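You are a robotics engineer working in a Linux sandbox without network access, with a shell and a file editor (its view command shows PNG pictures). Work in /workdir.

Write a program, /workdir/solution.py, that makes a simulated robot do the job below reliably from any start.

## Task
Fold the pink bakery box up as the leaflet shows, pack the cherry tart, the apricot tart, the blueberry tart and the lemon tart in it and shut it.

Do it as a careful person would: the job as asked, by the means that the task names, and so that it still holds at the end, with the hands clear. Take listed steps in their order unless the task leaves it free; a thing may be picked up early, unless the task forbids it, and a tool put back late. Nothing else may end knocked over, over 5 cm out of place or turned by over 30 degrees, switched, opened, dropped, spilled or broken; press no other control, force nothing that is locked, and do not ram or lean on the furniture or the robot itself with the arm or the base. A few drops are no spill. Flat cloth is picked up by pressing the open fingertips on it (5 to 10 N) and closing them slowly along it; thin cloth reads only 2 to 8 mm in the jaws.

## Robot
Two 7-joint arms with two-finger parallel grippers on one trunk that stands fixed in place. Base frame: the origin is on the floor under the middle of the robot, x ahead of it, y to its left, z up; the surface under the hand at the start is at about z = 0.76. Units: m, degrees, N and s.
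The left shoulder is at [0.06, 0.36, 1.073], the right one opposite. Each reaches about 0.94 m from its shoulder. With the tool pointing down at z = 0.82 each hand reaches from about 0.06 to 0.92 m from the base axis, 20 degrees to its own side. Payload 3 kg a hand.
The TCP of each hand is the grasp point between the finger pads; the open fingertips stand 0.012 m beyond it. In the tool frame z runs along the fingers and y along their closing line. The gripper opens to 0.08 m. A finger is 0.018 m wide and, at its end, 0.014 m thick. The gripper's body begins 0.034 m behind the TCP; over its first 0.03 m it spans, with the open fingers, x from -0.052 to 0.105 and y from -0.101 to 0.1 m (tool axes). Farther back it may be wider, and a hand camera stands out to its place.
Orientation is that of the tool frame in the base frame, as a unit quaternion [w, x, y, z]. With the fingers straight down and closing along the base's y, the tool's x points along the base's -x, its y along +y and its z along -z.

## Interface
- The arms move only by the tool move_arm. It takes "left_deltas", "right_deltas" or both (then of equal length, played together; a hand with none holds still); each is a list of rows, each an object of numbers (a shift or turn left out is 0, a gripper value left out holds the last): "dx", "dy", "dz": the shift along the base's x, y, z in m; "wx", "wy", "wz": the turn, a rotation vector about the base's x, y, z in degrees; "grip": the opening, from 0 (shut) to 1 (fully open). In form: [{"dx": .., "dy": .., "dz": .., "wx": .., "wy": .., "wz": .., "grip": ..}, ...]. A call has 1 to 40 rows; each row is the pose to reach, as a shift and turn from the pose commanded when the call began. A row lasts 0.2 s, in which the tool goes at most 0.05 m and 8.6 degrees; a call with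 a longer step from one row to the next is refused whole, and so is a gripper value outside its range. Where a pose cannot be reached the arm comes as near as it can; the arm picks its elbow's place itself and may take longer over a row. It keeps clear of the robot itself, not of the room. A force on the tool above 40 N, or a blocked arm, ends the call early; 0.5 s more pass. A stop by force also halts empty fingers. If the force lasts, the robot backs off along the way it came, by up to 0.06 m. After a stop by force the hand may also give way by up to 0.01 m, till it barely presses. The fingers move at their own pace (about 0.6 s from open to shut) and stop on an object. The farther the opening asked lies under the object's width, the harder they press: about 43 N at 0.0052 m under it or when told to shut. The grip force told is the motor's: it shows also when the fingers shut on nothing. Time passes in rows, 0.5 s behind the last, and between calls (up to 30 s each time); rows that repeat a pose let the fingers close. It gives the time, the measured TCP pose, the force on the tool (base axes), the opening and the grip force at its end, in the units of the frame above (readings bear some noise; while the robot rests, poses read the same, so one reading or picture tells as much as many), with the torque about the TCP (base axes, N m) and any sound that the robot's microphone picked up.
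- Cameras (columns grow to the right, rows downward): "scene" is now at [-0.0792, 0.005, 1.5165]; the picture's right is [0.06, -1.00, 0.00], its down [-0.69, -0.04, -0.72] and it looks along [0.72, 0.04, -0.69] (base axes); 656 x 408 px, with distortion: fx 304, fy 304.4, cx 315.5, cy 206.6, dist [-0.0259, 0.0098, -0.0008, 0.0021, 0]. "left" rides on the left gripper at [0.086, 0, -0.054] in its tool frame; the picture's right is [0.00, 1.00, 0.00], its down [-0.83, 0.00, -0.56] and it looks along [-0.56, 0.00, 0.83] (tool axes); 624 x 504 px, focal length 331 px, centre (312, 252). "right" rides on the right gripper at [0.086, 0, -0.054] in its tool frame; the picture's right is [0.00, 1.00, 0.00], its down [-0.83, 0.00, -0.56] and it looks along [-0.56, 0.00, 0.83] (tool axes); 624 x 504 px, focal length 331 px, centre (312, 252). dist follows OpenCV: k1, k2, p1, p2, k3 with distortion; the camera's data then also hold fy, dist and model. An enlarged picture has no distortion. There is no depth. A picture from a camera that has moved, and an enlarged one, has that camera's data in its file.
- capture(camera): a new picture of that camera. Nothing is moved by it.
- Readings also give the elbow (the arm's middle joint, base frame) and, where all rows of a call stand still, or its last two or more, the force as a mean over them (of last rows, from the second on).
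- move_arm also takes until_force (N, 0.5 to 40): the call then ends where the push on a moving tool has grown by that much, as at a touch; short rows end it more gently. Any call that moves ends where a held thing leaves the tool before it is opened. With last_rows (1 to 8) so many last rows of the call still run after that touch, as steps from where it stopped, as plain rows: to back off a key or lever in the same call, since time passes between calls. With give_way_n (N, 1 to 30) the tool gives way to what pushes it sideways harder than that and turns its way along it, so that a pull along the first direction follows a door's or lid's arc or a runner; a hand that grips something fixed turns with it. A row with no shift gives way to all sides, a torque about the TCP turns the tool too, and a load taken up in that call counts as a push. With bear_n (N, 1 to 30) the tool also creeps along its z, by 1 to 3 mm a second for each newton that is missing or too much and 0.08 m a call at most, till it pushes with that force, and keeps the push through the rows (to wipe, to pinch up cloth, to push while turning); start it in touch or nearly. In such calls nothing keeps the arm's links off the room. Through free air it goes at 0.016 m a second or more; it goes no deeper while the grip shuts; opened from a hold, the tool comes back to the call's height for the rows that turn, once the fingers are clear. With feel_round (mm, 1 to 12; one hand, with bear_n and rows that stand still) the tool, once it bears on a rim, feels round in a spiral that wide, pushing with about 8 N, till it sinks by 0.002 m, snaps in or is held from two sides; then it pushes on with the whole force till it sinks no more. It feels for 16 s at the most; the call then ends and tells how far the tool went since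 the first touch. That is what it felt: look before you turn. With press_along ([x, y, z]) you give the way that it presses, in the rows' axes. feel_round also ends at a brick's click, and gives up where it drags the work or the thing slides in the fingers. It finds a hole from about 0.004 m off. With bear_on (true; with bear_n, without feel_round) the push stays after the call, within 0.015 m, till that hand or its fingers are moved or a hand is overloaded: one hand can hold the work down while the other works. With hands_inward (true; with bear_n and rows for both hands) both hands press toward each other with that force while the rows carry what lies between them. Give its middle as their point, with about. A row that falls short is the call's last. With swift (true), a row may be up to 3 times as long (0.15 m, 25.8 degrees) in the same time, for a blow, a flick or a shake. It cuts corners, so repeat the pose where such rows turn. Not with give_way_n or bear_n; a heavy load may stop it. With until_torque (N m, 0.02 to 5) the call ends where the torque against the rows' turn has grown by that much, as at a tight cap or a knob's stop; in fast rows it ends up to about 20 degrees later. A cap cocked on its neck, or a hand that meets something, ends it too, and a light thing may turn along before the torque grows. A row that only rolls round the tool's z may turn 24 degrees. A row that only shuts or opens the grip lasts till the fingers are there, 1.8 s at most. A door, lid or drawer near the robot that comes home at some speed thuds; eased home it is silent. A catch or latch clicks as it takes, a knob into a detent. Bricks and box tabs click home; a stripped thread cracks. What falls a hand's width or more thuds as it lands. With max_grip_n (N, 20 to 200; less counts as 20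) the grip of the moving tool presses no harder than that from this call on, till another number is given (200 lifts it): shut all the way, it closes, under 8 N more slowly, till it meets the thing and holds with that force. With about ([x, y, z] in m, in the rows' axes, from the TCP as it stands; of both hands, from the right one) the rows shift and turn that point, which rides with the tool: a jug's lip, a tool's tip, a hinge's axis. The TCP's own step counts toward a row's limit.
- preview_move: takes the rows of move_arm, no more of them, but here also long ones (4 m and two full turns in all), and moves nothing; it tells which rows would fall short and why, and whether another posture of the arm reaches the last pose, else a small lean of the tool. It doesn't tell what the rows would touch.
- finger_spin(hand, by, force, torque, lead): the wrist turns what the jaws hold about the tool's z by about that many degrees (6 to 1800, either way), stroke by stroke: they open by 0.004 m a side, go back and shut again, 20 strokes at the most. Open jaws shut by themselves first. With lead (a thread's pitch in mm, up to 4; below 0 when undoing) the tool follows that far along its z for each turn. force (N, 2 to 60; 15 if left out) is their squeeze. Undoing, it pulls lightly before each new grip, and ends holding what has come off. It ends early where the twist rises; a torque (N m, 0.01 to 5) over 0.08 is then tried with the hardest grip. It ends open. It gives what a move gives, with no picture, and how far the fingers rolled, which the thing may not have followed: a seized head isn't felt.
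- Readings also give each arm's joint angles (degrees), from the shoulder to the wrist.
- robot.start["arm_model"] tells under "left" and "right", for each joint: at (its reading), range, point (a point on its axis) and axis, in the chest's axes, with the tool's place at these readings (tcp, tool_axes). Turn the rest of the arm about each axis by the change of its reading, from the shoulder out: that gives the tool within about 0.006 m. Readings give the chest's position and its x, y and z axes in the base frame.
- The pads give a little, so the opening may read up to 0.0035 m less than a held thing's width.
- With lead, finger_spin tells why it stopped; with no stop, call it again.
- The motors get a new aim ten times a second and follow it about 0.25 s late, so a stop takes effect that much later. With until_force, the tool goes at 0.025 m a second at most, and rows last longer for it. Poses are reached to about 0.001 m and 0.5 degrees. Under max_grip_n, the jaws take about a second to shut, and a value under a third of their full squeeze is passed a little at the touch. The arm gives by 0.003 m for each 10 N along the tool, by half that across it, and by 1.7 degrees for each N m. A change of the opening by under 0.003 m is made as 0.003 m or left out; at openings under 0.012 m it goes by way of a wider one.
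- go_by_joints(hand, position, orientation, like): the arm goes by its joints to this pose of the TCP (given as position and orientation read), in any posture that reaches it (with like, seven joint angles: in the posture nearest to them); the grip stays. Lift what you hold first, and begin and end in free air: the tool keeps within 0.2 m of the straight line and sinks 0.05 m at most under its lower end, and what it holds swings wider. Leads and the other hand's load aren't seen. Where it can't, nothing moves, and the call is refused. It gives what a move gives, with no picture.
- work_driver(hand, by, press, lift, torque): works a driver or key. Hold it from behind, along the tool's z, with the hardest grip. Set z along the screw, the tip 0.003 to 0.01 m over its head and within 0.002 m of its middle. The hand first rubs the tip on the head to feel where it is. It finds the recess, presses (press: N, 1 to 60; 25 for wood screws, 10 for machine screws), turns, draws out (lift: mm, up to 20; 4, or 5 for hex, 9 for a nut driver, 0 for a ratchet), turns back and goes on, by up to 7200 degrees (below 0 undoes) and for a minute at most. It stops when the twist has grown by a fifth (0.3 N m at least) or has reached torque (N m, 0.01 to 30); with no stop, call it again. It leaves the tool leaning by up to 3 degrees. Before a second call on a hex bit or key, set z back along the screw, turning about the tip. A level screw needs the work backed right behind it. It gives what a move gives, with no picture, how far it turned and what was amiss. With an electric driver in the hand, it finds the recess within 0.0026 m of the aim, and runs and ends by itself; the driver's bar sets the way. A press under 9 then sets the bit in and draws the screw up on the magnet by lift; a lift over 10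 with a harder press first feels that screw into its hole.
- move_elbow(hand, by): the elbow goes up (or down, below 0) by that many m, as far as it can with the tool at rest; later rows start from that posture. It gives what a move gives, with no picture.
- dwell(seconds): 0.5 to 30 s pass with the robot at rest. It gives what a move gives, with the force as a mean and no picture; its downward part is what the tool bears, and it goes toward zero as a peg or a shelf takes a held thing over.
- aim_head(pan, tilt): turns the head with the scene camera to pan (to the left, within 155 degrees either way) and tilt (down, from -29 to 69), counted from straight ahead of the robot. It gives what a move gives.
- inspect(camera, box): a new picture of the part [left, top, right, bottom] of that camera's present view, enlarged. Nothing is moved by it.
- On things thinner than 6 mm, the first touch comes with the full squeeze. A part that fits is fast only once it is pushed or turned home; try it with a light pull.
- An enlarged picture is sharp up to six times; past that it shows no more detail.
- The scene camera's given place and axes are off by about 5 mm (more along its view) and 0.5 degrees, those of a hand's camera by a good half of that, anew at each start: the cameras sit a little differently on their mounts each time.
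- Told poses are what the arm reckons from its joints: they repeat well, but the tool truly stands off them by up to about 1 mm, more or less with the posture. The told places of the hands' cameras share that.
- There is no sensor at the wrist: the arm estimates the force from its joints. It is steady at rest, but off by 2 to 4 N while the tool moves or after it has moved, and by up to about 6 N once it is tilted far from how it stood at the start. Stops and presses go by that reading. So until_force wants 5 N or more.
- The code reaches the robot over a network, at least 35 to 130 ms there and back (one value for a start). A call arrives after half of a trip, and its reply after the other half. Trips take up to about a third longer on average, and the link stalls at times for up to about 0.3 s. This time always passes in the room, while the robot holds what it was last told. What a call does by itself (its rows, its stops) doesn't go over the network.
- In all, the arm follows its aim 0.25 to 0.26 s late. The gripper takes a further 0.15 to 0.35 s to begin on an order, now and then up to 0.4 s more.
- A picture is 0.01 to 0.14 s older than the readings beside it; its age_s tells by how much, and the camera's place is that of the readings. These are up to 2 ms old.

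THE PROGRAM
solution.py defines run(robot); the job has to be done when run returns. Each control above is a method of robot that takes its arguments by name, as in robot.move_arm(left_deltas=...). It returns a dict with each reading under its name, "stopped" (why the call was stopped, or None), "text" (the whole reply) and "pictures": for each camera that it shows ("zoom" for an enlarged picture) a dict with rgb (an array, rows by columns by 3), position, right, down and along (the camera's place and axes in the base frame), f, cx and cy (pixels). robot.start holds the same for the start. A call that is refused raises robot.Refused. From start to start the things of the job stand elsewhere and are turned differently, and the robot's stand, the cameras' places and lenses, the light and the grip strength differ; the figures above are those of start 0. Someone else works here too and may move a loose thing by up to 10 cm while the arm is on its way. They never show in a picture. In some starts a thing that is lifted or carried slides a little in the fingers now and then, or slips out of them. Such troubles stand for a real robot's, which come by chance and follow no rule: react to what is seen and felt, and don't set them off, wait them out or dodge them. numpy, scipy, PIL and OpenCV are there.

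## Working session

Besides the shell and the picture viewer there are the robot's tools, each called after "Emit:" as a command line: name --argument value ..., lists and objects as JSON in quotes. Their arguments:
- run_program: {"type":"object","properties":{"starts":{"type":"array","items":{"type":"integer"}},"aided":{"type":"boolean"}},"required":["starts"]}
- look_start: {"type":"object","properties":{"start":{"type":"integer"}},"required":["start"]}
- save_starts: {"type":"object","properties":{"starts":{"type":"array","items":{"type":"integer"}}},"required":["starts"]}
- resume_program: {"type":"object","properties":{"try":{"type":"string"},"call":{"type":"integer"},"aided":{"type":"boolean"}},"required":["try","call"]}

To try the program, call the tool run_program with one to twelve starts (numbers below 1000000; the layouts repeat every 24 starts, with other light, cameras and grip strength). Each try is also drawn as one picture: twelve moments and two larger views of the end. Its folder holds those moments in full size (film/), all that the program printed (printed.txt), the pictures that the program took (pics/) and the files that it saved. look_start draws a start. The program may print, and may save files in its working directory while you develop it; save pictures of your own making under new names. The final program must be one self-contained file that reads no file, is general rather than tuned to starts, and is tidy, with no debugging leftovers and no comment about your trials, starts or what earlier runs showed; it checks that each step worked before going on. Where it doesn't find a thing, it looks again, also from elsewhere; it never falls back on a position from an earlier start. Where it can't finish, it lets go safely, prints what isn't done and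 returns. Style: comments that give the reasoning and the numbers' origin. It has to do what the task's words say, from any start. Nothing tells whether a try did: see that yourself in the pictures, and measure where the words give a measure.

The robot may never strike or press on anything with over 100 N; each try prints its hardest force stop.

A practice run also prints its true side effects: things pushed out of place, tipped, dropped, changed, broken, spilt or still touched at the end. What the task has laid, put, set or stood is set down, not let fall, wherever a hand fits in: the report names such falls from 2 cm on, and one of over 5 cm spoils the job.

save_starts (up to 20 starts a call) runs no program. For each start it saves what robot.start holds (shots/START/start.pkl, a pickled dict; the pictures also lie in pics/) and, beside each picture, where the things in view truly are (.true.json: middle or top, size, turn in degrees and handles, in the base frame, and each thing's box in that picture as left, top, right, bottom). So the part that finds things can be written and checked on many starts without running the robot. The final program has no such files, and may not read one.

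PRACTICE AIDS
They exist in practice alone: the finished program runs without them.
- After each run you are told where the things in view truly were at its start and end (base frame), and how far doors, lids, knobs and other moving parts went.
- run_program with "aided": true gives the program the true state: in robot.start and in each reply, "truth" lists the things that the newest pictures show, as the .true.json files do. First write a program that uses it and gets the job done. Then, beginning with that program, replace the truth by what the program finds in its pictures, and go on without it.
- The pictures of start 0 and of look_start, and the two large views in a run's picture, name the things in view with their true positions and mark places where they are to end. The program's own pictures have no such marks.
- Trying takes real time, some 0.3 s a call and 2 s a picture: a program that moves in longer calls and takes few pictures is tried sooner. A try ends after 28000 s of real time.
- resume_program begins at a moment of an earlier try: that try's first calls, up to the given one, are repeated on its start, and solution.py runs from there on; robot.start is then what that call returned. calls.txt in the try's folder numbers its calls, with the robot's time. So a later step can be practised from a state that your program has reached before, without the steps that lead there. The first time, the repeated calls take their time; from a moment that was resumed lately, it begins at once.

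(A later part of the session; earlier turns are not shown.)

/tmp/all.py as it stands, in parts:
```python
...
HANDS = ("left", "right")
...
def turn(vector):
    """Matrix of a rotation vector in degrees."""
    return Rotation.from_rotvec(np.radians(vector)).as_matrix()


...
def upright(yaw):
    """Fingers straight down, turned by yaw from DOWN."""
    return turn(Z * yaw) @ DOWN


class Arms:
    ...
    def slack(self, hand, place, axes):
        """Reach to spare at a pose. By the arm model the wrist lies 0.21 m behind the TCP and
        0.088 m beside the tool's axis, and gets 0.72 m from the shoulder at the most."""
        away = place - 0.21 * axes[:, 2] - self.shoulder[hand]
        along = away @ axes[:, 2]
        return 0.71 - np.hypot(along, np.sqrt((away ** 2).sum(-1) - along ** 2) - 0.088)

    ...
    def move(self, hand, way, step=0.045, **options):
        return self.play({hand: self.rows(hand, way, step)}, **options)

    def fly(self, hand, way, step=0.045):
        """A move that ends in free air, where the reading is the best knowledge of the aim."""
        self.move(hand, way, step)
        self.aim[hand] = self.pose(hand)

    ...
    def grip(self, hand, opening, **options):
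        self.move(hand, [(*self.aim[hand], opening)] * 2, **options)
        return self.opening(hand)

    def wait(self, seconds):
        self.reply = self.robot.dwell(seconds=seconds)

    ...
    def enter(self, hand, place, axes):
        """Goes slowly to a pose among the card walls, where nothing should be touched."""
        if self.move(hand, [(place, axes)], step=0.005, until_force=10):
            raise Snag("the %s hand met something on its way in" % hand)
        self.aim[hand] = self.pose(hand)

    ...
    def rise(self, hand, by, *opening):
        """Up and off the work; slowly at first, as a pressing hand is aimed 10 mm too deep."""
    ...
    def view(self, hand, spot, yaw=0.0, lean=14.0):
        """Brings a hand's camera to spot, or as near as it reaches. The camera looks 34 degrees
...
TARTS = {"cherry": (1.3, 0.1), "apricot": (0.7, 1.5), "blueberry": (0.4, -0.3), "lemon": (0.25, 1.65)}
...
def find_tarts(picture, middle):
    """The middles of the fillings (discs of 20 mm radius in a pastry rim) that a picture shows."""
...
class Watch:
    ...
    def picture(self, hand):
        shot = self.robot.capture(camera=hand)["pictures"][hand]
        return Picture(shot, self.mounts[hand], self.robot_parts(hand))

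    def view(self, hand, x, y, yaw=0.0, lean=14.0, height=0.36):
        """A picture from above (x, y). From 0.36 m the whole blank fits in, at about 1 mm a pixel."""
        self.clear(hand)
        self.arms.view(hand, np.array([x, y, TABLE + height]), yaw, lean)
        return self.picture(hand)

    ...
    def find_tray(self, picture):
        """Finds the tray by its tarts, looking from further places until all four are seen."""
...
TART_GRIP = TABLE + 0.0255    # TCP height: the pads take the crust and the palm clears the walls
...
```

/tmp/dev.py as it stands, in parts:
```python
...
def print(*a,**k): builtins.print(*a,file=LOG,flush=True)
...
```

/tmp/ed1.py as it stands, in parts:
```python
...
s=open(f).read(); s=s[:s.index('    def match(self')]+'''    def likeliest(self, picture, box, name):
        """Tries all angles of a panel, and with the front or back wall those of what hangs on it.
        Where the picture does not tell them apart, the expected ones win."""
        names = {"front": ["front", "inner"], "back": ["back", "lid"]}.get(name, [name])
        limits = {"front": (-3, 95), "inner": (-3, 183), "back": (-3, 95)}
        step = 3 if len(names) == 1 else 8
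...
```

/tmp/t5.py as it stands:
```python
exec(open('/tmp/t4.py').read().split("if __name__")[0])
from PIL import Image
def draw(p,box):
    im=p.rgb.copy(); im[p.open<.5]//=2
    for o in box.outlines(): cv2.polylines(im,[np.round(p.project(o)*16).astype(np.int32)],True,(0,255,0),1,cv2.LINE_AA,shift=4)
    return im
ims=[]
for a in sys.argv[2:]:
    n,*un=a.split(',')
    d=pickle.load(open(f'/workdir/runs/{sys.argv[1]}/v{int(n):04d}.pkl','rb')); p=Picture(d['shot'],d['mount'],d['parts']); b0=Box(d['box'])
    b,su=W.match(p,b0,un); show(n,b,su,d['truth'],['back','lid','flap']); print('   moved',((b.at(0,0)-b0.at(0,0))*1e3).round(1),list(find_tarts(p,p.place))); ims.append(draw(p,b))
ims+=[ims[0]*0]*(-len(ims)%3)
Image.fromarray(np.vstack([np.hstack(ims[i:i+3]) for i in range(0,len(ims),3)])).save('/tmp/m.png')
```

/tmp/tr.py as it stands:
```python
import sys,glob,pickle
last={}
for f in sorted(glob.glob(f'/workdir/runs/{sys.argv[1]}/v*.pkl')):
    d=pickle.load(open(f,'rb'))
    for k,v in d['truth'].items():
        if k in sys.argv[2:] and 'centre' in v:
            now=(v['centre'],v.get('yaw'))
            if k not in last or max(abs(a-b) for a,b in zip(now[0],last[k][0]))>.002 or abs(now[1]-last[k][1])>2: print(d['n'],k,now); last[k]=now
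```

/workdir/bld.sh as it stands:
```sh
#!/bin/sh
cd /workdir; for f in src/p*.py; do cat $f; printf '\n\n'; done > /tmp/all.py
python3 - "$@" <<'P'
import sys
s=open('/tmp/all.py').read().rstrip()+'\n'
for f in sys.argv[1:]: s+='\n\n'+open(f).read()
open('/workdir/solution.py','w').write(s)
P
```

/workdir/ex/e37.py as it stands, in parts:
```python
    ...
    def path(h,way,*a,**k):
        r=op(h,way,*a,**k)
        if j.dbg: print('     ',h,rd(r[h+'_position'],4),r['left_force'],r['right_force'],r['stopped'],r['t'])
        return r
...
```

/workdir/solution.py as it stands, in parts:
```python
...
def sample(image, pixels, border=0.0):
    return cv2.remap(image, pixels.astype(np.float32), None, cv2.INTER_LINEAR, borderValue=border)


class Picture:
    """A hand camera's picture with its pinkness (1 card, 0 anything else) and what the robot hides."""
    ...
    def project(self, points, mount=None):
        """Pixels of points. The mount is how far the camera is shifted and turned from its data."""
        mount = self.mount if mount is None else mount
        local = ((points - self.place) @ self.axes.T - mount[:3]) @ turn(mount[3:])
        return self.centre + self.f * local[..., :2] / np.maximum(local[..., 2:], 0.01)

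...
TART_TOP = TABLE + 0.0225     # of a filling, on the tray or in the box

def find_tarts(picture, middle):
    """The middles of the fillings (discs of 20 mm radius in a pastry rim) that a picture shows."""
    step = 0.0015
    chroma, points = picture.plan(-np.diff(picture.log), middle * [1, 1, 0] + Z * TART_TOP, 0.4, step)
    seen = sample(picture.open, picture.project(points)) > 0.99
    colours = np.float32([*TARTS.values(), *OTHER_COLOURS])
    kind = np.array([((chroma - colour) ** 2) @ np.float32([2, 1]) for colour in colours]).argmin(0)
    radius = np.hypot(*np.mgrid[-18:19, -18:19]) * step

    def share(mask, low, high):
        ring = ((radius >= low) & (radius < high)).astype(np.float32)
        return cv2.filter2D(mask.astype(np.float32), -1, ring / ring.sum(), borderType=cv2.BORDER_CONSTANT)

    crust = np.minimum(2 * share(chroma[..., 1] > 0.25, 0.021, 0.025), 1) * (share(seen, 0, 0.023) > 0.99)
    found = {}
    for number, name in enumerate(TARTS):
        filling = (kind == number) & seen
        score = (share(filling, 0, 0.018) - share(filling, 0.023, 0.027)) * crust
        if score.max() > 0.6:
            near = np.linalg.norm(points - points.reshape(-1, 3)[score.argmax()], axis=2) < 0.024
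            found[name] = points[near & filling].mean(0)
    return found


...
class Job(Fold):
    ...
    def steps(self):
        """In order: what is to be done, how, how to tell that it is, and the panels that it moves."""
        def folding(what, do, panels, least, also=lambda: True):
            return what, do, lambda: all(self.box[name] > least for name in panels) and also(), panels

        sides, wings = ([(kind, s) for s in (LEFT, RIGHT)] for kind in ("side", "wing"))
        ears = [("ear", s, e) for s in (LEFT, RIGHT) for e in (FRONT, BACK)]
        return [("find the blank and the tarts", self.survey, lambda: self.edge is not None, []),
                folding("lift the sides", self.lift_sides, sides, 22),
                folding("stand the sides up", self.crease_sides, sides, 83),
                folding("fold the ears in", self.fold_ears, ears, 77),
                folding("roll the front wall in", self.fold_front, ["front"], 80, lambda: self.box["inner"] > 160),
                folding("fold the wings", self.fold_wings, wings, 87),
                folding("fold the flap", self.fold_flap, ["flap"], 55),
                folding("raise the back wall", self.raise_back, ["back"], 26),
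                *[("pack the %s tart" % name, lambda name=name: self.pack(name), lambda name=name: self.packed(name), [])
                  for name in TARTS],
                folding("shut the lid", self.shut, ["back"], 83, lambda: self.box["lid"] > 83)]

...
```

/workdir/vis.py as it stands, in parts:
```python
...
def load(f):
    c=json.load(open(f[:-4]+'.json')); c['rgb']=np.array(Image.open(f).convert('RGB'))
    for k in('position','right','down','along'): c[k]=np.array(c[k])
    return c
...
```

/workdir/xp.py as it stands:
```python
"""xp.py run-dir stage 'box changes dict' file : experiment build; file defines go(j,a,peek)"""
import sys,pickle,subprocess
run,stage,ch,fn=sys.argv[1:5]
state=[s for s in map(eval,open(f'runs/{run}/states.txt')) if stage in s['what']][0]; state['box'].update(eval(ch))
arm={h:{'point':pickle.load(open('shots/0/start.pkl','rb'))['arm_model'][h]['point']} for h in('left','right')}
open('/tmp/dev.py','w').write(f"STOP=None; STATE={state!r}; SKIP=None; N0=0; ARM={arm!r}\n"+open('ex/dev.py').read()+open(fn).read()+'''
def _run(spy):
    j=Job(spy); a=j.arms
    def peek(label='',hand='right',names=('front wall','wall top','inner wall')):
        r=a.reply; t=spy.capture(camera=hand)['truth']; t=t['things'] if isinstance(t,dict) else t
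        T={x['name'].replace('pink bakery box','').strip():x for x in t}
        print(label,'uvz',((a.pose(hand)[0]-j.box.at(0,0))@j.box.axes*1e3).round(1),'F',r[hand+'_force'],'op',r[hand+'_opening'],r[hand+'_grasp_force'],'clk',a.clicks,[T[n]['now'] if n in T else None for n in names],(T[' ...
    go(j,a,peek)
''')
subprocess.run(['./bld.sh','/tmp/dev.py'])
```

View /tmp/m.png

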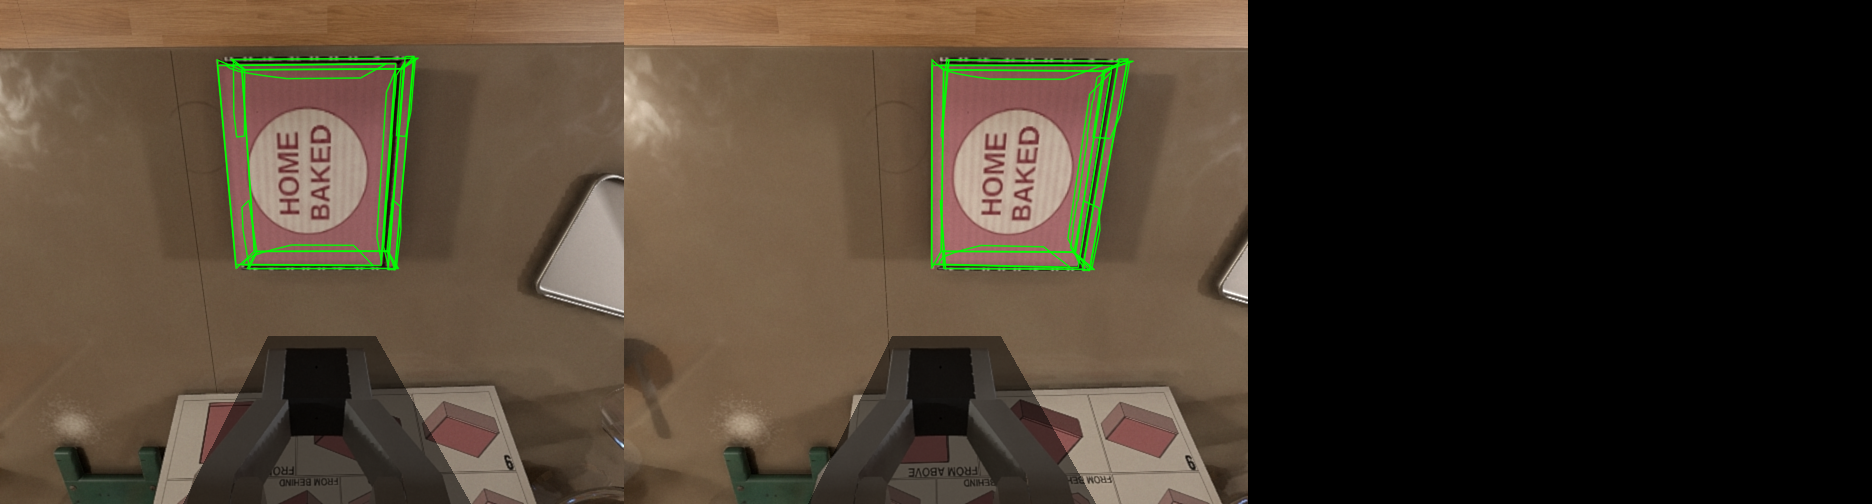

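```bash
cd /workdir; for r in runs/065_start* runs/067_start*; do grep -B1 "^END" $r/log.txt | head -1 | grep -o "s0.*" | cut -c1-110; done; grep -E "^(20[5-9]|21[0-9]) " runs/067_start32/trace.txt | cut -c1-150; sed -n '/== fold the wings/,/== fold the flap/p' runs/067_start32/log.txt | cut -c1-150
```

```text
s0.99 err 0.5 0.1 0.3 tilt 0 *back=86/88 lid=93/93 lbe=86/89
s0.95 err 1.5 -1.1 -0.4 tilt 0 *back=85/88 lid=96/92 lbe=86/89 rbe=86/90
s0.84 err 6.9 1.2 -0.1 tilt 0 *back=86/88 lid=94/93 lbe=85/90 rbe=85/90
s0.99 err -1.2 1.3 0.3 tilt 0 *back=85/88 lid=93/92 lbe=85/89
s0.92 err 3.5 0.2 0.5 tilt 0 *back=87/88 lid=93/93 lbe=86/89
s0.98 err 2.5 1.2 -0.1 tilt 0 *back=86/88 lid=92/93 lbe=85/89
s0.92 err 1.9 -0.1 -0.6 tilt 0 *back=86/88 lid=93/92 rbe=86/90
s0.97 err 0.0 2.1 -0.3 tilt 0 *back=86/88 lid=92/92
s0.97 err -1.2 2.2 0.0 tilt 0 *back=85/88 lid=93/92 lbe=85/89
s0.92 err 0.1 1.7 -0.5 tilt 0 *back=86/88 lid=95/92 lbe=86/89 rbe=86/90
s0.98 err 0.7 2.5 0.7 tilt 0 *back=85/88 lid=93/92 lbe=85/89
s0.90 err 0.1 2.6 0.2 tilt 0 *back=85/89 lid=92/92 lbe=86/90
s0.97 err 0.3 0.8 0.6 tilt 0 *back=86/88 lid=93/92 lfe=80/90
s0.99 err -2.1 2.1 -0.1 tilt 0 *back=85/88 lid=92/92 lbe=85/89
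205 463.9 l enter<touch_down<pin<fold_wings<_a 11 [0.6233, -0.1083, 0.7851] [0.7, -1.1, 2.5] 0.0478 0.0 q7 -63
206 466.1 l shift<feel<touch_down<pin<fold_wings<_a 10 [0.6234, -0.1086, 0.7783] [-0.1, -0.2, 2.6] 0.0478 0.0 q7 -63
207 466.9 l shift<bear<pin<fold_wings<_a 1 [0.6237, -0.1088, 0.778] [-4.3, 2.3, 17.0] 0.0478 0.1 q7 -63
208 467.7 r fly<view<view<look<_l<confirm<fold_wings 1 [0.653, -0.3216, 1.0475] [0.0, -0.4, 0.0] 0.0 29.3 q7 6
210 471.5 r fly<travel<pry<fold_wings<_a 14 [0.7752, -0.1808, 0.8218] [0.3, -0.1, -0.4] 0.0 29.5 q7 -64
211 472.8 r fly<touch_edge<_t<pry<fold_wings<_a 3 [0.7759, -0.1807, 0.7784] [-0.5, -2.2, 1.2] 0.0 29.5 q7 -64
212 475.0 r touch_edge<_t<pry<fold_wings<_a 7 [0.7761, -0.1796, 0.7721] [-1.2, -1.6, 1.4] 0.0 29.4 q7 -64
213 477.6 r shift<feel<touch_edge<_t<pry<fold_wings 11 [0.7655, -0.1803, 0.7723] [4.7, -2.1, -1.2] 0.0 29.4 q7 -63
214 479.0 r touch_edge<_t<pry<fold_wings<_a 4 [0.7653, -0.1806, 0.7723] [7.9, -2.2, -0.8] 0.0 29.1 q7 -63
215 480.1 r shift<pry<fold_wings<_a 19 [0.7653, -0.1808, 0.7729] [-0.4, -1.4, 0.4] 0.0 29.5 q7 -63
216 481.5 r release<let_go<withdraw<_a 2 [0.7663, -0.1815, 0.7728] [1.5, -2.2, -0.9] 0.0318 0.0 q7 -63
217 483.4 r rise<clear<let_go<withdraw<_a 6 [0.7654, -0.1806, 0.8724] [-0.5, -2.5, -0.7] 0.032 0.1 q7 -64
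218 484.4 l release<let_go<withdraw<_a 2 [0.6239, -0.1093, 0.7872] [0.4, -1.1, 1.2] 0.0478 0.0 q7 -63
219 486.2 l rise<clear<let_go<withdraw<_a 6 [0.6239, -0.1095, 0.8725] [0.2, 0.1, 1.3] 0.0478 0.1 q7 -60
== fold the wings call 193 t 441
 look 201 (0.624 -0.372 -0.1) s0.93 err 2.6 0.3 -0.1 tilt 0 
 look 203 (0.623 -0.373 -0.1) s0.94 err 2.2 -0.5 -0.1 tilt 0 
 look 209 (0.624 -0.372 -0.1) s0.94 err 2.0 -0.0 -0.1 tilt 0 
  edge -2.4 214
  >> 215 r shift<pry<fold_wings<_a ['stopped in row 3 (left hand): the force on the tool passed its limit at 58 N (the readings are from after the sto
Trying to fold the wings: stopped in row 3 (left hand): the force on the tool passed its limit at 58 N (the readings are from after the stop).
 look 222 (0.602 -0.375 -1.7) s0.96 err 2.1 0.4 0.3 tilt 0 *llw=-0 *rlw=0
 look 230 (0.623 -0.374 0.0) s0.94 err 2.7 0.9 0.0 tilt 0 
 look 232 (0.622 -0.374 0.0) s0.94 err 2.2 0.6 0.0 tilt 0 
 look 238 (0.623 -0.375 0.0) s0.93 err 2.0 0.2 0.0 tilt 0 
  edge -3.1 243
  edge -4.9 249
 look 261 (0.621 -0.376 -0.6) s0.93 err 2.8 0.2 0.4 tilt 0 *rlw=96/95
  edge -2.6 267
  edge -3.6 273
 look 285 (0.630 -0.375 0.4) s0.82 err 2.6 0.7 0.4 tilt 0 *llw=95/96
== fold the flap call 287 t 632
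```

```bash
cd /workdir; f(){ grep -E "pack" runs/067_start$1/trace.txt | awk -v a=$2 -v b=$3 '$1>=a && $1<=b' | grep -E "grip<|bring|set_down|enter" | cut -c1-130; }; sed -n '/== pack the blue/,/== pack the lemon/p' runs/067_start32/log.txt | cut -c1-100; f 32 405 470; python3 /tmp/tr.py 067_start32 bt; echo; sed -n '/== pack the apri/,/== pack the blue/p' runs/067_start34/log.txt | cut -c1-100; f 34 355 400;  python3 /tmp/tr.py 067_start34 at; echo; sed -n '/== pack the apri/,/== pack the lemon/p' runs/067_start28/log.txt | cut -c1-100; python3 /tmp/tr.py 067_start28 at bt
```

```text
== pack the blueberry tart call 405 t 877
  >> 413 l grip<pick<pack<_a ['stopped in row 2 (left hand): the held thing left the tool; the comma
Trying to pack the blueberry tart: the tart has slipped out of the fingers.
 look 424 (0.656 -0.103 180.7) s0.91 err 1.3 1.3 0.7 tilt 0 lid=9/5
  >> 433 l grip<pick<pack<_a ['stopped in row 2 (left hand): the held thing left the tool; the comma
  >> 436 l grip<pick<pack<_a ['stopped in row 2 (left hand): the held thing left the tool; the comma
Trying to pack the blueberry tart: the tart has slipped out of the fingers.
 look 447 (0.657 -0.103 180.7) s0.92 err 1.6 1.5 0.7 tilt 0 lid=8/5
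  >> 456 l grip<pick<pack<_a ['stopped in row 2 (left hand): the held thing left the tool; the comma
== pack the lemon tart call 466 t 977
412 886.1 l enter<pick<pack<_a 6 [0.7514, 0.1185, 0.785] [0.5, 0.1, 0.7] 0.0605 0.0 q7 -65
413 887.3 l grip<pick<pack<_a 2 [0.7514, 0.1185, 0.7851] [0.3, 0.1, 0.2] 0.0432 5.8 q7 -65
415 892.3 l bring<pack<_a 13 [0.6918, -0.0747, 0.8446] [0.4, 0.0, 0.4] 0.045 0.0 q7 -50
416 893.3 l grip<holds_tart<bring<pack<_a 2 [0.6918, -0.0749, 0.8445] [0.3, -0.1, 0.3] 0.042 0.1 q7 -50
418 896.0 l grip<holds_tart<pack<_a 2 [0.6918, -0.0749, 0.8446] [0.2, -0.1, 0.3] 0.042 0.1 q7 -50
432 919.5 l enter<pick<pack<_a 6 [0.7425, 0.085, 0.7855] [1.2, -1.1, -0.3] 0.0597 0.0 q7 -60
433 920.9 l grip<pick<pack<_a 2 [0.7426, 0.0853, 0.7855] [1.4, -0.8, -0.4] 0.039 13.9 q7 -60
435 924.0 l grip<pick<pack<_a 2 [0.7426, 0.0853, 0.7855] [1.3, -0.9, -0.6] 0.0532 0.0 q7 -60
436 925.3 l grip<pick<pack<_a 2 [0.7426, 0.0854, 0.7855] [1.3, -0.9, -0.1] 0.0385 15.6 q7 -60
438 929.8 l bring<pack<_a 11 [0.6912, -0.074, 0.8443] [1.1, 0.7, 0.0] 0.0442 0.0 q7 -48
439 931.3 l grip<holds_tart<bring<pack<_a 2 [0.6911, -0.0742, 0.8445] [0.7, 0.2, 0.1] 0.0413 0.0 q7 -48
441 934.0 l grip<holds_tart<pack<_a 2 [0.6911, -0.0742, 0.8446] [0.9, 0.1, 0.0] 0.0413 0.1 q7 -48
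455 958.1 l enter<pick<pack<_a 5 [0.7435, 0.0868, 0.786] [-1.2, -0.3, 0.4] 0.0602 0.1 q7 -58
456 959.6 l grip<pick<pack<_a 2 [0.7437, 0.0868, 0.7863] [-1.0, -0.4, 0.2] 0.0387 13.3 q7 -58
458 964.8 l bring<pack<_a 15 [0.6226, -0.1367, 0.8448] [0.7, -0.2, 0.1] 0.0452 1.6 q7 -38
460 966.7 l set_down<pack<_a 5 [0.622, -0.1371, 0.7965] [0.8, -1.1, 0.2] 0.0455 2.5 q7 -38
461 968.1 l set_down<pack<_a 4 [0.6221, -0.1368, 0.785] [0.2, -0.5, -0.1] 0.0452 2.0 q7 -38
462 969.5 l grip<set_down<pack<_a 2 [0.622, -0.1366, 0.7839] [0.3, -0.5, -0.2] 0.0553 0.1 q7 -38
463 971.3 l rise<set_down<pack<_a 6 [0.6221, -0.1364, 0.8736] [-0.2, -0.5, -0.1] 0.0553 0.0 q7 -39
2 bt ([0.75, 0.118, 0.774], -147.0)
424 bt ([0.742, 0.085, 0.774], -147.0)
459 bt ([0.622, -0.139, 0.832], -146.0)
466 bt ([0.622, -0.138, 0.773], -146.0)
519 bt ([0.622, -0.136, 0.773], -146.0)

== pack the apricot tart call 361 t 763
  >> 369 l grip<pick<pack<_a ['stopped in row 2 (left hand): the held thing left the tool; the comma
Trying to pack the apricot tart: the tart has slipped out of the fingers.
 look 380 (0.694 -0.046 -179.8) s0.84 err 1.2 1.8 0.2 tilt 0 
== pack the blueberry tart call 399 t 820
355 752.8 l set_down<pack<_a 5 [0.7288, -0.0785, 0.7964] [-0.3, -2.7, 0.5] 0.0458 2.5 q7 -58
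356 754.1 l set_down<pack<_a 4 [0.7286, -0.0785, 0.7841] [-0.8, -0.9, 1.2] 0.0458 2.7 q7 -58
357 755.4 l grip<set_down<pack<_a 2 [0.7286, -0.0785, 0.7841] [-0.9, -0.9, 1.0] 0.0548 0.1 q7 -58
358 757.3 l rise<set_down<pack<_a 6 [0.7285, -0.0783, 0.8745] [-1.0, -0.8, -1.6] 0.0548 0.0 q7 -57
368 770.8 l enter<pick<pack<_a 6 [0.6894, 0.1221, 0.7851] [0.5, -2.6, 0.2] 0.0601 0.0 q7 -63
369 772.5 l grip<pick<pack<_a 2 [0.6894, 0.122, 0.7852] [0.6, -2.7, 0.1] 0.0451 2.2 q7 -63
371 776.6 l bring<pack<_a 10 [0.6595, -0.0172, 0.8445] [1.1, -2.3, -1.5] 0.0453 0.0 q7 -52
372 778.0 l grip<holds_tart<bring<pack<_a 2 [0.6594, -0.0182, 0.8447] [0.9, -2.6, -1.4] 0.0425 0.0 q7 -52
374 780.5 l grip<holds_tart<pack<_a 2 [0.6594, -0.0182, 0.8447] [0.9, -2.6, -1.4] 0.0425 0.0 q7 -52
388 803.1 l enter<pick<pack<_a 6 [0.6902, 0.1219, 0.7854] [-0.4, -1.9, 0.0] 0.0598 0.2 q7 -59
389 804.4 l grip<pick<pack<_a 2 [0.6901, 0.1219, 0.7854] [-0.4, -1.9, 0.3] 0.046 1.8 q7 -59
391 808.5 l bring<pack<_a 10 [0.6593, -0.018, 0.8439] [-0.7, -0.2, -0.8] 0.046 2.1 q7 -48
393 810.1 l set_down<pack<_a 5 [0.6588, -0.0181, 0.7961] [-0.4, -2.9, 0.0] 0.046 2.2 q7 -48
394 811.5 l set_down<pack<_a 4 [0.6591, -0.0182, 0.7842] [1.2, -2.8, 0.0] 0.046 2.1 q7 -47
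395 812.8 l grip<set_down<pack<_a 2 [0.6591, -0.0182, 0.7842] [0.6, -2.8, -0.4] 0.055 0.1 q7 -47
396 814.6 l rise<set_down<pack<_a 6 [0.6587, -0.0185, 0.874] [0.1, -0.2, -2.4] 0.055 0.0 q7 -48
2 at ([0.69, 0.119, 0.774], -173.0)
392 at ([0.659, -0.02, 0.833], -171.0)
399 at ([0.659, -0.02, 0.773], -171.0)

== pack the apricot tart call 346 t 744
Trying to pack the apricot tart: the apricot tart has moved.
 look 357 (0.666 -0.060 180.1) s0.91 err -0.5 0.9 0.1 tilt 0 lid=9/5
== pack the blueberry tart call 376 t 790
Trying to pack the blueberry tart: the blueberry tart is not to be seen.
 look 405 (0.666 -0.060 180.2) s0.93 err -0.6 1.1 0.2 tilt 0 back=37/41 lid=10/5
== pack the lemon tart call 405 t 828
2 at ([0.705, 0.231, 0.774], 29.0)
2 bt ([0.624, 0.15, 0.774], 52.0)
352 at ([0.655, 0.214, 0.774], 28.0)
369 at ([0.632, -0.033, 0.834], 28.0)
376 at ([0.632, -0.032, 0.773], 29.0)
387 bt ([0.634, -0.098, 0.829], 55.0)
394 bt ([0.634, -0.098, 0.773], 55.0)
459 at ([0.634, -0.031, 0.773], 28.0)
459 bt ([0.636, -0.097, 0.773], 55.0)
```

```bash
cd /workdir; cat > ex/x6.py <<'E'
def go(j,a,peek):
    for h in HANDS: j.mounts[h][:]=0
    j.find_tray(j.view('left',.6,.22))
    for k,name in enumerate(list(TARTS)[1:3]):
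        place=j.tarts[name]*[1,1,0]+Z*TART_GRIP
        others=np.array([j.tarts[o] for o in j.tarts if o!=name])-place
        def room(yaw):
            b=np.maximum(abs(abs(others@upright(yaw))[:,:2]-[0,.038])-[.009,.008],0); return min(np.linalg.norm(b,axis=1).min()-.025,.008)-1e-5*abs(yaw+60)
        yaw=max(range(-90,11,10),key=room); axes=upright(yaw)
        if a.slack('left',place,axes)<0: axes=upright(yaw)@turn(Y*-20)
        a.fly('left',[(place+Z*.085,axes,.06)])
        place=find_tarts(j.picture('left'),place)[name]*[1,1,0]+Z*TART_GRIP
        a.fly('left',[(place+Z*.025,axes)]); a.enter('left',place,axes)
        def rep(): r=a.reply; return '%.1f:%.1f/%.1f'%(r['t']-t0,r['left_opening']*1e3,r['left_grasp_force'])
        for v in range(4):
            t0=a.reply['t']; a.grip('left',.045); L=[rep()]
            for _ in range([7,7,2,2][v]): a.wait(.5); L.append(rep())
            for z in (.004,.012): a.move('left',[(place+Z*z,axes)]); L.append('up '+rep())
            for _ in range(3): a.wait(.5); L.append(rep())
            a.move('left',[(place,axes)],step=.004); a.grip('left',.06); print('T',name[:2],*L)
        a.rise('left',.09)
E
python3 xp.py 065_start20 "lift the sides" "{}" ex/x6.py
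```

```text
(no output)
```

Emit:
run_program --starts '[32,20,5]' --aided true

```text
start 32: the program ran to its end; ended at 131 s after 114 calls; force stops 0; side effects: none; picture: runs/068_start32/film.png
truly, at the start (base frame, m): pink bakery box middle [0.704, -0.306, 0.761], turned -177.0 degrees; cherry tart middle [0.734, 0.047, 0.774], turned 167.0 degrees; pink bakery box inside top [0.704, -0.308, 0.763], turned -177.0 degrees; apricot tart middle [0.648, 0.066, 0.774], turned -170.0 degrees; blueberry tart middle [0.75, 0.118, 0.774], turned -147.0 degrees; lemon tart middle [0.664, 0.137, 0.774], turned -124.0 degrees; measure button middle [0.657, 0.397, 0.789], slid to -0.0 (shut 0.0, open 0.003); pink bakery box right side middle [0.587, -0.313, 0.761], turned to 0.0 degrees (shut 90.0, open 0.0); pink bakery box right back ear middle [0.593, -0.415, 0.761], turned to 0.0 degrees (shut 90.0, open 0.0); laser measure middle [0.675, 0.4, 0.773], turned 8.0 degrees; tin tart tray middle [0.699, 0.092, 0.766], turned 167.0 degrees; pink bakery box right front ear middle [0.581, -0.211, 0.761], turned to -0.0 degrees (shut 90.0, open 0.0); pink bakery box back wall middle [0.71, -0.408, 0.761], turned to -0.0 degrees (shut 90.0, open 0.0); pink bakery box right lid wing middle [0.609, -0.514, 0.761], turned to 0.0 degrees (shut 90.0, open 0.0); pink bakery box front wall middle [0.698, -0.204, 0.761], turned to -0.0 degrees (shut 90.0, open 0.0); pink bakery box lid middle [0.715, -0.505, 0.761], turned to 0.0 degrees (shut 90.0, open 0.0)
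truly, at the end (base frame, m): pink bakery box middle [0.704, -0.306, 0.761], turned -177.0 degrees; cherry tart middle [0.734, 0.047, 0.774], turned 167.0 degrees; pink bakery box inside top [0.704, -0.308, 0.763], turned -177.0 degrees; apricot tart middle [0.648, 0.067, 0.774], turned -169.0 degrees; blueberry tart middle [0.751, 0.117, 0.774], turned -146.0 degrees; lemon tart middle [0.664, 0.137, 0.774], turned -124.0 degrees; tin tart tray middle [0.699, 0.092, 0.766], turned 167.0 degrees; pink bakery box inner wall middle [0.695, -0.147, 0.761], turned to -0.0 degrees (shut 90.0, open 0.0); glass water bottle middle [0.985, 0.315, 0.912], turned 20.0 degrees; measure button middle [0.657, 0.397, 0.789], slid to -0.0 (shut 0.0, open 0.003); laser measure middle [0.675, 0.4, 0.773], turned 8.0 degrees; pink bakery box right side middle [0.587, -0.313, 0.761], turned to 0.0 degrees (shut 90.0, open 0.0); pink bakery box wall top middle [0.696, -0.175, 0.761], turned to -0.0 degrees (shut 90.0, open 0.0); pink bakery box right back ear middle [0.593, -0.415, 0.761], turned to 0.0 degrees (shut 90.0, open 0.0); pink bakery box left front ear middle [0.815, -0.197, 0.761], turned to -0.0 degrees (shut 90.0, open 0.0); pink bakery box right front ear middle [0.581, -0.211, 0.761], turned to -0.0 degrees (shut 90.0, open 0.0)
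truly, parts that move: measure button slides from 0 (shut) to 3 (open) mm: -0 at the start, -0 to -0 on the way, -0 at the end; pink bakery box right side turns from 90 (shut) to 0 (open) degrees: 0 at the start, 0 to 0 on the way, 0 at the end; pink bakery box right back ear turns from 90 (shut) to 0 (open) degrees: 0 at the start, 0 to 0 on the way, 0 at the end; pink bakery box right front ear turns from 90 (shut) to 0 (open) degrees: -0 at the start, -0 to -0 on the way, -0 at the end; pink bakery box back wall turns from 90 (shut) to 0 (open) degrees: -0 at the start, -0 to -0 on the way, -0 at the end; pink bakery box right lid wing turns from 90 (shut) to 0 (open) degrees: 0 at the start, 0 to 0 on the way, 0 at the end; pink bakery box front wall turns from 90 (shut) to 0 (open) degrees: -0 at the start, -0 to -0 on the way, -0 at the end; pink bakery box lid turns from 90 (shut) to 0 (open) degrees: 0 at the start, 0 to 0 on the way, 0 at the end

start 20: the program ran to its end; ended at 132 s after 114 calls; force stops 0; side effects: none; picture: runs/068_start20/film.png
truly, at the start (base frame, m): pink bakery box middle [0.748, -0.23, 0.761], turned 16.0 degrees; cherry tart middle [0.734, 0.272, 0.774], turned -21.0 degrees; pink bakery box inside top [0.748, -0.229, 0.763], turned 16.0 degrees; apricot tart middle [0.816, 0.24, 0.774], turned 2.0 degrees; blueberry tart middle [0.707, 0.205, 0.774], turned 25.0 degrees; lemon tart middle [0.789, 0.173, 0.774], turned 48.0 degrees; tin tart tray middle [0.761, 0.222, 0.766], turned -21.0 degrees; pink bakery box left side middle [0.636, -0.262, 0.761], turned to -0.0 degrees (shut 90.0, open 0.0); measure button middle [0.707, 0.447, 0.789], slid to -0.0 (shut 0.0, open 0.003); pink bakery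 box lid flap middle [0.67, 0.05, 0.761], turned to 0.0 degrees (shut 90.0, open 0.0); pink bakery box left front ear middle [0.663, -0.361, 0.761], turned to -0.0 degrees (shut 90.0, open 0.0); pink bakery box left back ear middle [0.608, -0.164, 0.761], turned to 0.0 degrees (shut 90.0, open 0.0); laser measure middle [0.725, 0.45, 0.773], turned 8.0 degrees; pink bakery box front wall middle [0.776, -0.329, 0.761], turned to -0.0 degrees (shut 90.0, open 0.0); pink bakery box back wall middle [0.721, -0.132, 0.761], turned to -0.0 degrees (shut 90.0, open 0.0); pink bakery box wall top middle [0.784, -0.357, 0.761], turned to -0.0 degrees (shut 90.0, open 0.0)
truly, at the end (base frame, m): pink bakery box middle [0.748, -0.23, 0.761], turned 16.0 degrees; cherry tart middle [0.734, 0.272, 0.774], turned -21.0 degrees; pink bakery box inside top [0.748, -0.229, 0.763], turned 16.0 degrees; apricot tart middle [0.817, 0.241, 0.774], turned 1.0 degrees; blueberry tart middle [0.71, 0.205, 0.774], turned 24.0 degrees; lemon tart middle [0.789, 0.172, 0.774], turned 48.0 degrees; tin tart tray middle [0.761, 0.222, 0.766], turned -21.0 degrees; pink bakery box lid flap middle [0.67, 0.05, 0.761], turned to 0.0 degrees (shut 90.0, open 0.0); pink bakery box right lid wing middle [0.796, -0.007, 0.761], turned to 0.0 degrees (shut 90.0, open 0.0); laser measure middle [0.725, 0.45, 0.773], turned 8.0 degrees; pink bakery box lid middle [0.695, -0.039, 0.761], turned to -0.0 degrees (shut 90.0, open 0.0); pink bakery box left lid wing middle [0.591, -0.064, 0.761], turned to 0.0 degrees (shut 90.0, open 0.0); pink bakery box left side middle [0.636, -0.262, 0.761], turned to -0.0 degrees (shut 90.0, open 0.0); pink bakery box right back ear middle [0.834, -0.101, 0.761],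 turned to 0.0 degrees (shut 90.0, open 0.0); pink bakery box left front ear middle [0.663, -0.361, 0.761], turned to -0.0 degrees (shut 90.0, open 0.0); pink bakery box left back ear middle [0.608, -0.164, 0.761], turned to 0.0 degrees (shut 90.0, open 0.0)
truly, parts that move: pink bakery box left side turns from 90 (shut) to 0 (open) degrees: -0 at the start, -0 to -0 on the way, -0 at the end; measure button slides from 0 (shut) to 3 (open) mm: -0 at the start, -0 to -0 on the way, -0 at the end; pink bakery box lid flap turns from 90 (shut) to 0 (open) degrees: 0 at the start, 0 to 0 on the way, 0 at the end; pink bakery box left front ear turns from 90 (shut) to 0 (open) degrees: -0 at the start, -0 to -0 on the way, -0 at the end; pink bakery box left back ear turns from 90 (shut) to 0 (open) degrees: 0 at the start, 0 to 0 on the way, 0 at the end; pink bakery box front wall turns from 90 (shut) to 0 (open) degrees: -0 at the start, -0 to -0 on the way, -0 at the end; pink bakery box back wall turns from 90 (shut) to 0 (open) degrees: -0 at the start, -0 to -0 on the way, -0 at the end; pink bakery box wall top turns from 90 (shut) to 0 (open) degrees: -0 at the start, -0 to -0 on the way, -0 at the end

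start 5: the program ran to its end; ended at 125 s after 112 calls; force stops 0; side effects: none; picture: runs/068_start5/film.png
truly, at the start (base frame, m): pink bakery box middle [0.709, -0.225, 0.761], turned 16.0 degrees; cherry tart middle [0.661, 0.34, 0.774], turned -16.0 degrees; pink bakery box inside top [0.709, -0.223, 0.763], turned 16.0 degrees; apricot tart middle [0.746, 0.316, 0.774], turned 7.0 degrees; blueberry tart middle [0.641, 0.271, 0.774], turned 30.0 degrees; lemon tart middle [0.726, 0.247, 0.774], turned 53.0 degrees; pink bakery box left back ear middle [0.569, -0.159, 0.761], turned to 0.0 degrees (shut 90.0, open 0.0); pink bakery box back wall middle [0.681, -0.126, 0.761], turned to -0.0 degrees (shut 90.0, open 0.0); measure button middle [0.657, 0.447, 0.789], slid to -0.0 (shut 0.0, open 0.003); tin tart tray middle [0.694, 0.294, 0.766], turned -16.0 degrees; pink bakery box left side middle [0.597, -0.257, 0.761], turned to 0.0 degrees (shut 90.0, open 0.0); pink bakery box left lid wing middle [0.552, -0.059, 0.761], turned to 0.0 degrees (shut 90.0, open 0.0); pink bakery box lid middle [0.655, -0.033, 0.761], turned to 0.0 degrees (shut 90.0, open 0.0); laser measure middle [0.675, 0.45, 0.773], turned 8.0 degrees; pink bakery box right back ear middle [0.794, -0.095, 0.761], turned to 0.0 degrees (shut 90.0, open 0.0); pink bakery box left front ear middle [0.625, -0.355, 0.761], turned to -0.0 degrees (shut 90.0, open 0.0)
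truly, at the end (base frame, m): pink bakery box middle [0.709, -0.225, 0.761], turned 16.0 degrees; cherry tart middle [0.661, 0.34, 0.774], turned -16.0 degrees; pink bakery box inside top [0.709, -0.223, 0.763], turned 16.0 degrees; apricot tart middle [0.749, 0.317, 0.774], turned 7.0 degrees; blueberry tart middle [0.644, 0.273, 0.774], turned 29.0 degrees; lemon tart middle [0.726, 0.247, 0.774], turned 53.0 degrees; tin tart tray middle [0.694, 0.294, 0.766], turned -16.0 degrees; measure button middle [0.657, 0.447, 0.789], slid to -0.0 (shut 0.0, open 0.003); laser measure middle [0.675, 0.45, 0.773], turned 8.0 degrees; pink bakery box lid flap middle [0.629, 0.056, 0.761], turned to 0.0 degrees (shut 90.0, open 0.0); pink bakery box left back ear middle [0.569, -0.159, 0.761], turned to 0.0 degrees (shut 90.0, open 0.0); pink bakery box right lid wing middle [0.756, -0.001, 0.761], turned to 0.0 degrees (shut 90.0, open 0.0); pink bakery box back wall middle [0.681, -0.126, 0.761], turned to -0.0 degrees (shut 90.0, open 0.0); pink bakery box lid middle [0.655, -0.033, 0.761], turned to 0.0 degrees (shut 90.0, open 0.0); pink bakery box left side middle [0.597, -0.257, 0.761], turned to 0.0 degrees (shut 90.0, open 0.0); pink bakery box left lid wing middle [0.552, -0.059, 0.761], turned to 0.0 degrees (shut 90.0, open 0.0)
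truly, parts that move: pink bakery box left back ear turns from 90 (shut) to 0 (open) degrees: 0 at the start, 0 to 0 on the way, 0 at the end; pink bakery box back wall turns from 90 (shut) to 0 (open) degrees: -0 at the start, -0 to -0 on the way, -0 at the end; measure button slides from 0 (shut) to 3 (open) mm: -0 at the start, -0 to -0 on the way, -0 at the end; pink bakery box left side turns from 90 (shut) to 0 (open) degrees: 0 at the start, 0 to 0 on the way, 0 at the end; pink bakery box left lid wing turns from 90 (shut) to 0 (open) degrees: 0 at the start, 0 to 0 on the way, 0 at the end; pink bakery box lid turns from 90 (shut) to 0 (open) degrees: 0 at the start, 0 to 0 on the way, 0 at the end; pink bakery box right back ear turns from 90 (shut) to 0 (open) degrees: 0 at the start, 0 to 0 on the way, 0 at the end; pink bakery box left front ear turns from 90 (shut) to 0 (open) degrees: -0 at the start, -0 to -0 on the way, -0 at the end
```

```bash
cd /workdir; for s in 32 20 5; do echo == $s; grep -E "^T|Error" runs/068_start$s/log.txt; done; ./bld.sh; ls runs/067_start28/v03[89]* runs/067_start28/v040*; python3 /tmp/t5.py 067_start28 376 394 396
```

```text
== 32
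T ap 2.0:44.5/3.9 3.1:44.5/4.2 4.3:44.5/3.9 5.4:44.5/4.0 6.5:44.5/4.2 7.6:44.5/3.4 8.8:44.5/3.6 9.9:44.5/3.9 up 10.7:44.5/3.9 up 11.6:44.5/4.5 12.7:44.5/3.4 13.8:44.5/4.2 14.9:44.5/3.9
T ap 1.2:39.0/14.3 2.4:45.2/1.9 3.5:45.2/2.3 4.7:45.5/2.6 5.8:45.5/2.7 6.9:45.5/3.0 8.0:45.5/3.2 9.1:45.5/2.7 up 10.0:45.5/2.7 up 10.8:45.5/3.2 12.0:45.5/2.5 13.1:45.5/3.2 14.2:45.5/2.2
T ap 1.4:45.2/3.2 2.5:45.2/2.7 3.7:45.2/2.7 up 4.5:45.2/3.1 up 5.3:45.2/3.2 6.4:45.2/2.9 7.6:45.2/2.8 8.7:45.2/3.1
T ap 1.1:42.8/28.5 2.2:45.2/3.2 3.3:45.2/3.1 up 4.2:45.2/3.0 up 5.0:45.2/2.6 6.1:45.2/2.9 7.3:45.2/2.5 8.4:45.2/2.7
T bl 1.3:39.0/14.1 2.4:45.5/2.6 3.6:38.7/12.7 4.7:45.2/2.5 5.8:45.2/2.5 6.9:45.2/2.1 8.1:45.2/2.2 9.2:45.2/2.2 up 10.0:45.2/2.7 up 10.9:45.2/2.2 12.1:45.2/2.1 13.2:45.2/2.7 14.4:45.2/2.2
T bl 1.2:43.2/3.5 2.3:43.2/3.7 3.5:43.2/3.5 4.6:43.2/4.6 5.7:43.2/4.1 6.8:43.2/4.0 8.0:43.2/3.6 9.1:43.2/4.2 up 9.9:43.2/3.8 up 10.8:43.2/3.6 11.9:43.2/3.7 13.0:43.2/3.9 14.2:43.2/3.4
T bl 2.8:44.7/28.9 3.9:45.5/1.8 5.1:45.2/2.9 up 5.9:45.2/2.1 up 6.7:45.2/2.3 7.8:45.2/2.4 9.0:45.2/2.2 10.1:45.2/2.0
T bl 1.1:43.5/3.6 2.2:43.5/4.0 3.3:43.5/4.0 up 4.1:43.5/4.2 up 5.0:43.5/3.8 6.1:43.5/3.8 7.2:43.5/4.0 8.4:43.5/3.4
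== 20
T ap 1.4:45.2/2.2 2.5:45.2/2.9 3.6:45.2/2.2 4.7:45.2/2.5 5.9:45.2/2.4 7.0:45.2/2.2 8.1:45.2/2.7 9.2:45.2/2.4 up 10.0:45.2/2.5 up 10.8:45.2/2.3 12.0:45.2/2.8 13.1:45.2/2.6 14.3:45.2/2.8
T ap 1.7:44.7/3.3 2.9:44.7/2.8 4.0:44.7/3.5 5.1:44.7/3.3 6.2:44.7/2.7 7.3:44.7/2.9 8.4:44.7/3.3 9.6:44.7/2.9 up 10.4:44.7/3.7 up 11.2:44.7/3.4 12.3:44.7/2.9 13.5:44.7/2.5 14.7:44.7/3.0
T ap 1.5:45.5/2.3 2.6:45.5/2.5 3.7:45.5/2.5 up 4.6:45.5/2.7 up 5.4:45.5/2.4 6.7:45.5/2.3 7.8:45.5/2.4 8.9:45.5/2.6
T ap 1.4:45.2/2.5 2.5:45.2/2.7 3.7:45.2/2.9 up 4.5:45.2/2.5 up 5.3:45.2/2.7 6.4:45.2/2.4 7.6:45.2/2.9 8.7:45.2/3.0
T bl 1.4:44.7/2.7 2.5:44.7/3.4 3.6:44.7/3.1 4.7:44.7/3.3 5.9:44.7/3.1 7.0:44.7/3.4 8.1:44.7/3.0 9.2:44.7/3.5 up 10.1:44.7/3.0 up 10.9:44.7/2.6 12.0:44.7/2.7 13.1:44.7/3.0 14.2:44.7/2.6
T bl 1.4:45.5/2.3 2.5:45.5/2.6 3.6:45.5/2.2 4.8:45.5/2.8 5.9:45.5/2.5 7.0:45.5/2.8 8.1:45.5/2.2 9.2:45.5/2.8 up 10.0:45.5/2.7 up 10.9:45.5/2.2 12.0:45.5/2.5 13.1:45.5/2.1 14.2:45.5/2.9
T bl 1.2:44.2/3.4 2.3:44.2/3.5 3.4:44.2/2.6 up 4.3:44.2/3.1 up 5.1:44.2/3.4 6.2:44.2/3.2 7.3:44.2/3.9 8.4:44.2/3.5
T bl 1.6:44.5/2.5 2.7:44.5/3.1 3.8:44.5/3.0 up 4.6:44.5/3.3 up 5.4:44.5/3.1 6.6:44.5/3.0 7.7:44.5/3.4 8.8:44.5/3.0
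== 5
T ap 1.2:43.6/4.9 2.3:43.6/3.4 3.4:43.6/4.6 4.5:43.6/3.8 5.6:43.6/4.4 6.7:43.6/5.0 7.8:43.6/4.7 8.9:43.6/5.1 up 9.7:43.6/4.9 up 10.4:43.6/4.4 11.5:43.6/4.3 12.6:43.6/4.2 13.7:43.6/4.5
T ap 1.4:45.4/2.8 2.5:45.4/2.4 3.6:45.4/2.6 4.7:45.4/2.8 5.8:45.4/2.6 6.9:45.4/2.5 7.9:45.4/2.7 9.0:45.4/2.6 up 9.8:45.4/2.1 up 10.6:45.4/2.6 11.7:45.4/2.4 12.8:45.4/2.9 13.9:45.4/2.9
T ap 1.1:43.6/4.3 2.2:43.6/4.5 3.3:43.6/4.8 up 4.1:43.6/4.4 up 4.9:43.6/4.8 6.0:43.6/4.9 7.0:43.6/4.6 8.1:43.6/4.6
T ap 1.4:45.4/2.8 2.5:45.4/2.5 3.6:45.4/2.8 up 4.4:45.4/3.4 up 5.4:45.4/2.8 6.5:45.4/2.5 7.5:45.4/2.8 8.6:45.4/2.6
T bl 1.2:38.9/11.6 2.3:45.0/2.2 3.4:45.0/2.0 4.5:45.0/1.7 5.6:45.0/1.7 6.7:45.0/2.1 7.8:45.0/1.6 8.9:45.0/1.7 up 9.7:45.0/1.7 up 10.5:45.0/1.6 11.5:45.0/2.2 12.6:45.0/1.6 13.7:45.0/1.5
T bl 1.3:44.6/2.2 2.4:44.6/1.5 3.5:44.6/2.4 4.6:44.6/2.1 5.7:44.6/1.7 6.8:44.6/2.3 7.9:44.6/2.3 9.0:44.6/1.7 up 9.7:44.6/2.4 up 10.5:44.6/1.6 11.6:44.6/1.5 12.7:44.6/1.6 13.8:44.6/2.0
T bl 1.3:45.0/1.8 2.4:45.0/2.0 3.5:45.0/1.5 up 4.3:45.0/1.8 up 5.1:45.0/1.5 6.2:45.0/1.3 7.3:45.0/1.8 8.4:45.0/2.1
T bl 1.3:44.6/2.3 2.4:44.6/1.9 3.5:44.6/1.9 up 4.3:44.6/1.8 up 5.1:44.6/1.9 6.2:44.6/2.1 7.3:44.6/1.9 8.4:44.6/1.2
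runs/067_start28/v0380.pkl
runs/067_start28/v0382.pkl
runs/067_start28/v0387.pkl
runs/067_start28/v0394.pkl
runs/067_start28/v0396.pkl
runs/067_start28/v0398.pkl
runs/067_start28/v0400.pkl
runs/067_start28/v0402.pkl
runs/067_start28/v0405.pkl
runs/067_start28/v0408.pkl
376 s0.79 err 1.6 -0.4 0.5 back=37 lid=9 flap=67
   moved [ 2.1 -1.3  0. ] ['cherry', 'apricot', 'blueberry', 'lemon']
394 s0.70 err 2.5 0.8 -0.5 back=37 lid=10/5 flap=68/69
   moved [0.9 1.2 0. ] ['cherry', 'apricot', 'lemon']
396 s0.78 err 3.3 0.1 0.3 back=36 lid=10/5 flap=68/69
   moved [ 0.8 -0.7  0. ] ['cherry', 'apricot', 'lemon']
```

```bash
cd /workdir; cat > /tmp/t9.py <<'E'
import sys,glob,pickle; sys.path.insert(0,'/workdir')
from solution import *
import solution as S, inspect
src=inspect.getsource(find_tarts).replace("if score.max() > 0.6:","SC[name]=score.max(); SC[name+'p']=points.reshape(-1,3)[score.argmax()]\n        if score.max() > 0.6:").replace("def find_tarts","def ft")
S.SC={}; exec(src,S.__dict__)
from PIL import Image
rows=[]; ims=[]
for r in sorted(glob.glob('/workdir/runs/06[57]_start*')):
    st=[s for s in map(eval,open(r+'/states.txt')) if s['what']=='shut the lid']
    if not st: continue
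    n=st[0]['n']; d=pickle.load(open(r+'/v%04d.pkl'%n,'rb')); p=Picture(d['shot'],d['mount'],d['parts']); S.ft(p,p.place)
    c=np.array(d['truth']['bt']['centre'])*[1,1,0]+Z*TART_TOP
    pts=c+np.array([(x,y,0) for x in np.linspace(-.011,.011,7) for y in np.linspace(-.011,.011,7)])
    ch=sample(-np.diff(p.log),p.project(pts)[None])[0]
    print(r[-11:],[round(float(S.SC[k]),2) for k in TARTS],'blue chroma',np.median(ch,0).round(2),ch.std(0).round(2))
    x,y=p.project(c).astype(int); ims.append(cv2.resize(p.rgb[max(0,y-60):y+60,x-60:x+60],(240,240)))
ims+=[ims[0]*0]*(-len(ims)%5)
Image.fromarray(np.vstack([np.hstack(ims[i:i+5]) for i in range(0,len(ims),5)])).save('/tmp/m.png')
E
python3 /tmp/t9.py
```

```text
065_start12 [1.0, 1.0, 0.91, 1.0] blue chroma [ 0.36 -0.12] [0.03 0.05]
065_start17 [1.0, 0.99, 1.0, 1.0] blue chroma [ 0.39 -0.19] [0.03 0.04]
065_start20 [1.0, 1.0, 0.99, 1.0] blue chroma [ 0.44 -0.24] [0.03 0.04]
065_start21 [0.99, 0.97, 0.86, 1.0] blue chroma [ 0.45 -0.19] [0.05 0.08]
/065_start3 [1.0, 1.0, 0.96, 1.0] blue chroma [ 0.42 -0.17] [0.03 0.04]
/065_start5 [1.0, 1.0, 0.95, 1.0] blue chroma [ 0.42 -0.18] [0.04 0.05]
/065_start7 [1.0, 0.99, 1.0, 1.0] blue chroma [ 0.36 -0.16] [0.03 0.04]
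/065_start9 [1.0, 0.91, 0.96, 1.0] blue chroma [ 0.4  -0.14] [0.03 0.05]
067_start26 [1.0, 0.93, 0.99, 1.0] blue chroma [ 0.42 -0.23] [0.05 0.07]
067_start28 [1.0, 0.99, 0.41, 1.0] blue chroma [ 0.36 -0.07] [0.06 0.04]
067_start30 [1.0, 1.0, 0.92, 1.0] blue chroma [ 0.38 -0.14] [0.03 0.05]
067_start32 [1.0, 0.99, 0.98, 1.0] blue chroma [ 0.37 -0.16] [0.04 0.06]
067_start34 [1.0, 0.97, 1.0, 1.0] blue chroma [ 0.38 -0.25] [0.03 0.05]
067_start35 [1.0, 1.0, 0.74, 1.0] blue chroma [ 0.44 -0.17] [0.05 0.07]
067_start37 [1.0, 0.99, 0.62, 1.0] blue chroma [ 0.38 -0.1 ] [0.03 0.04]
```

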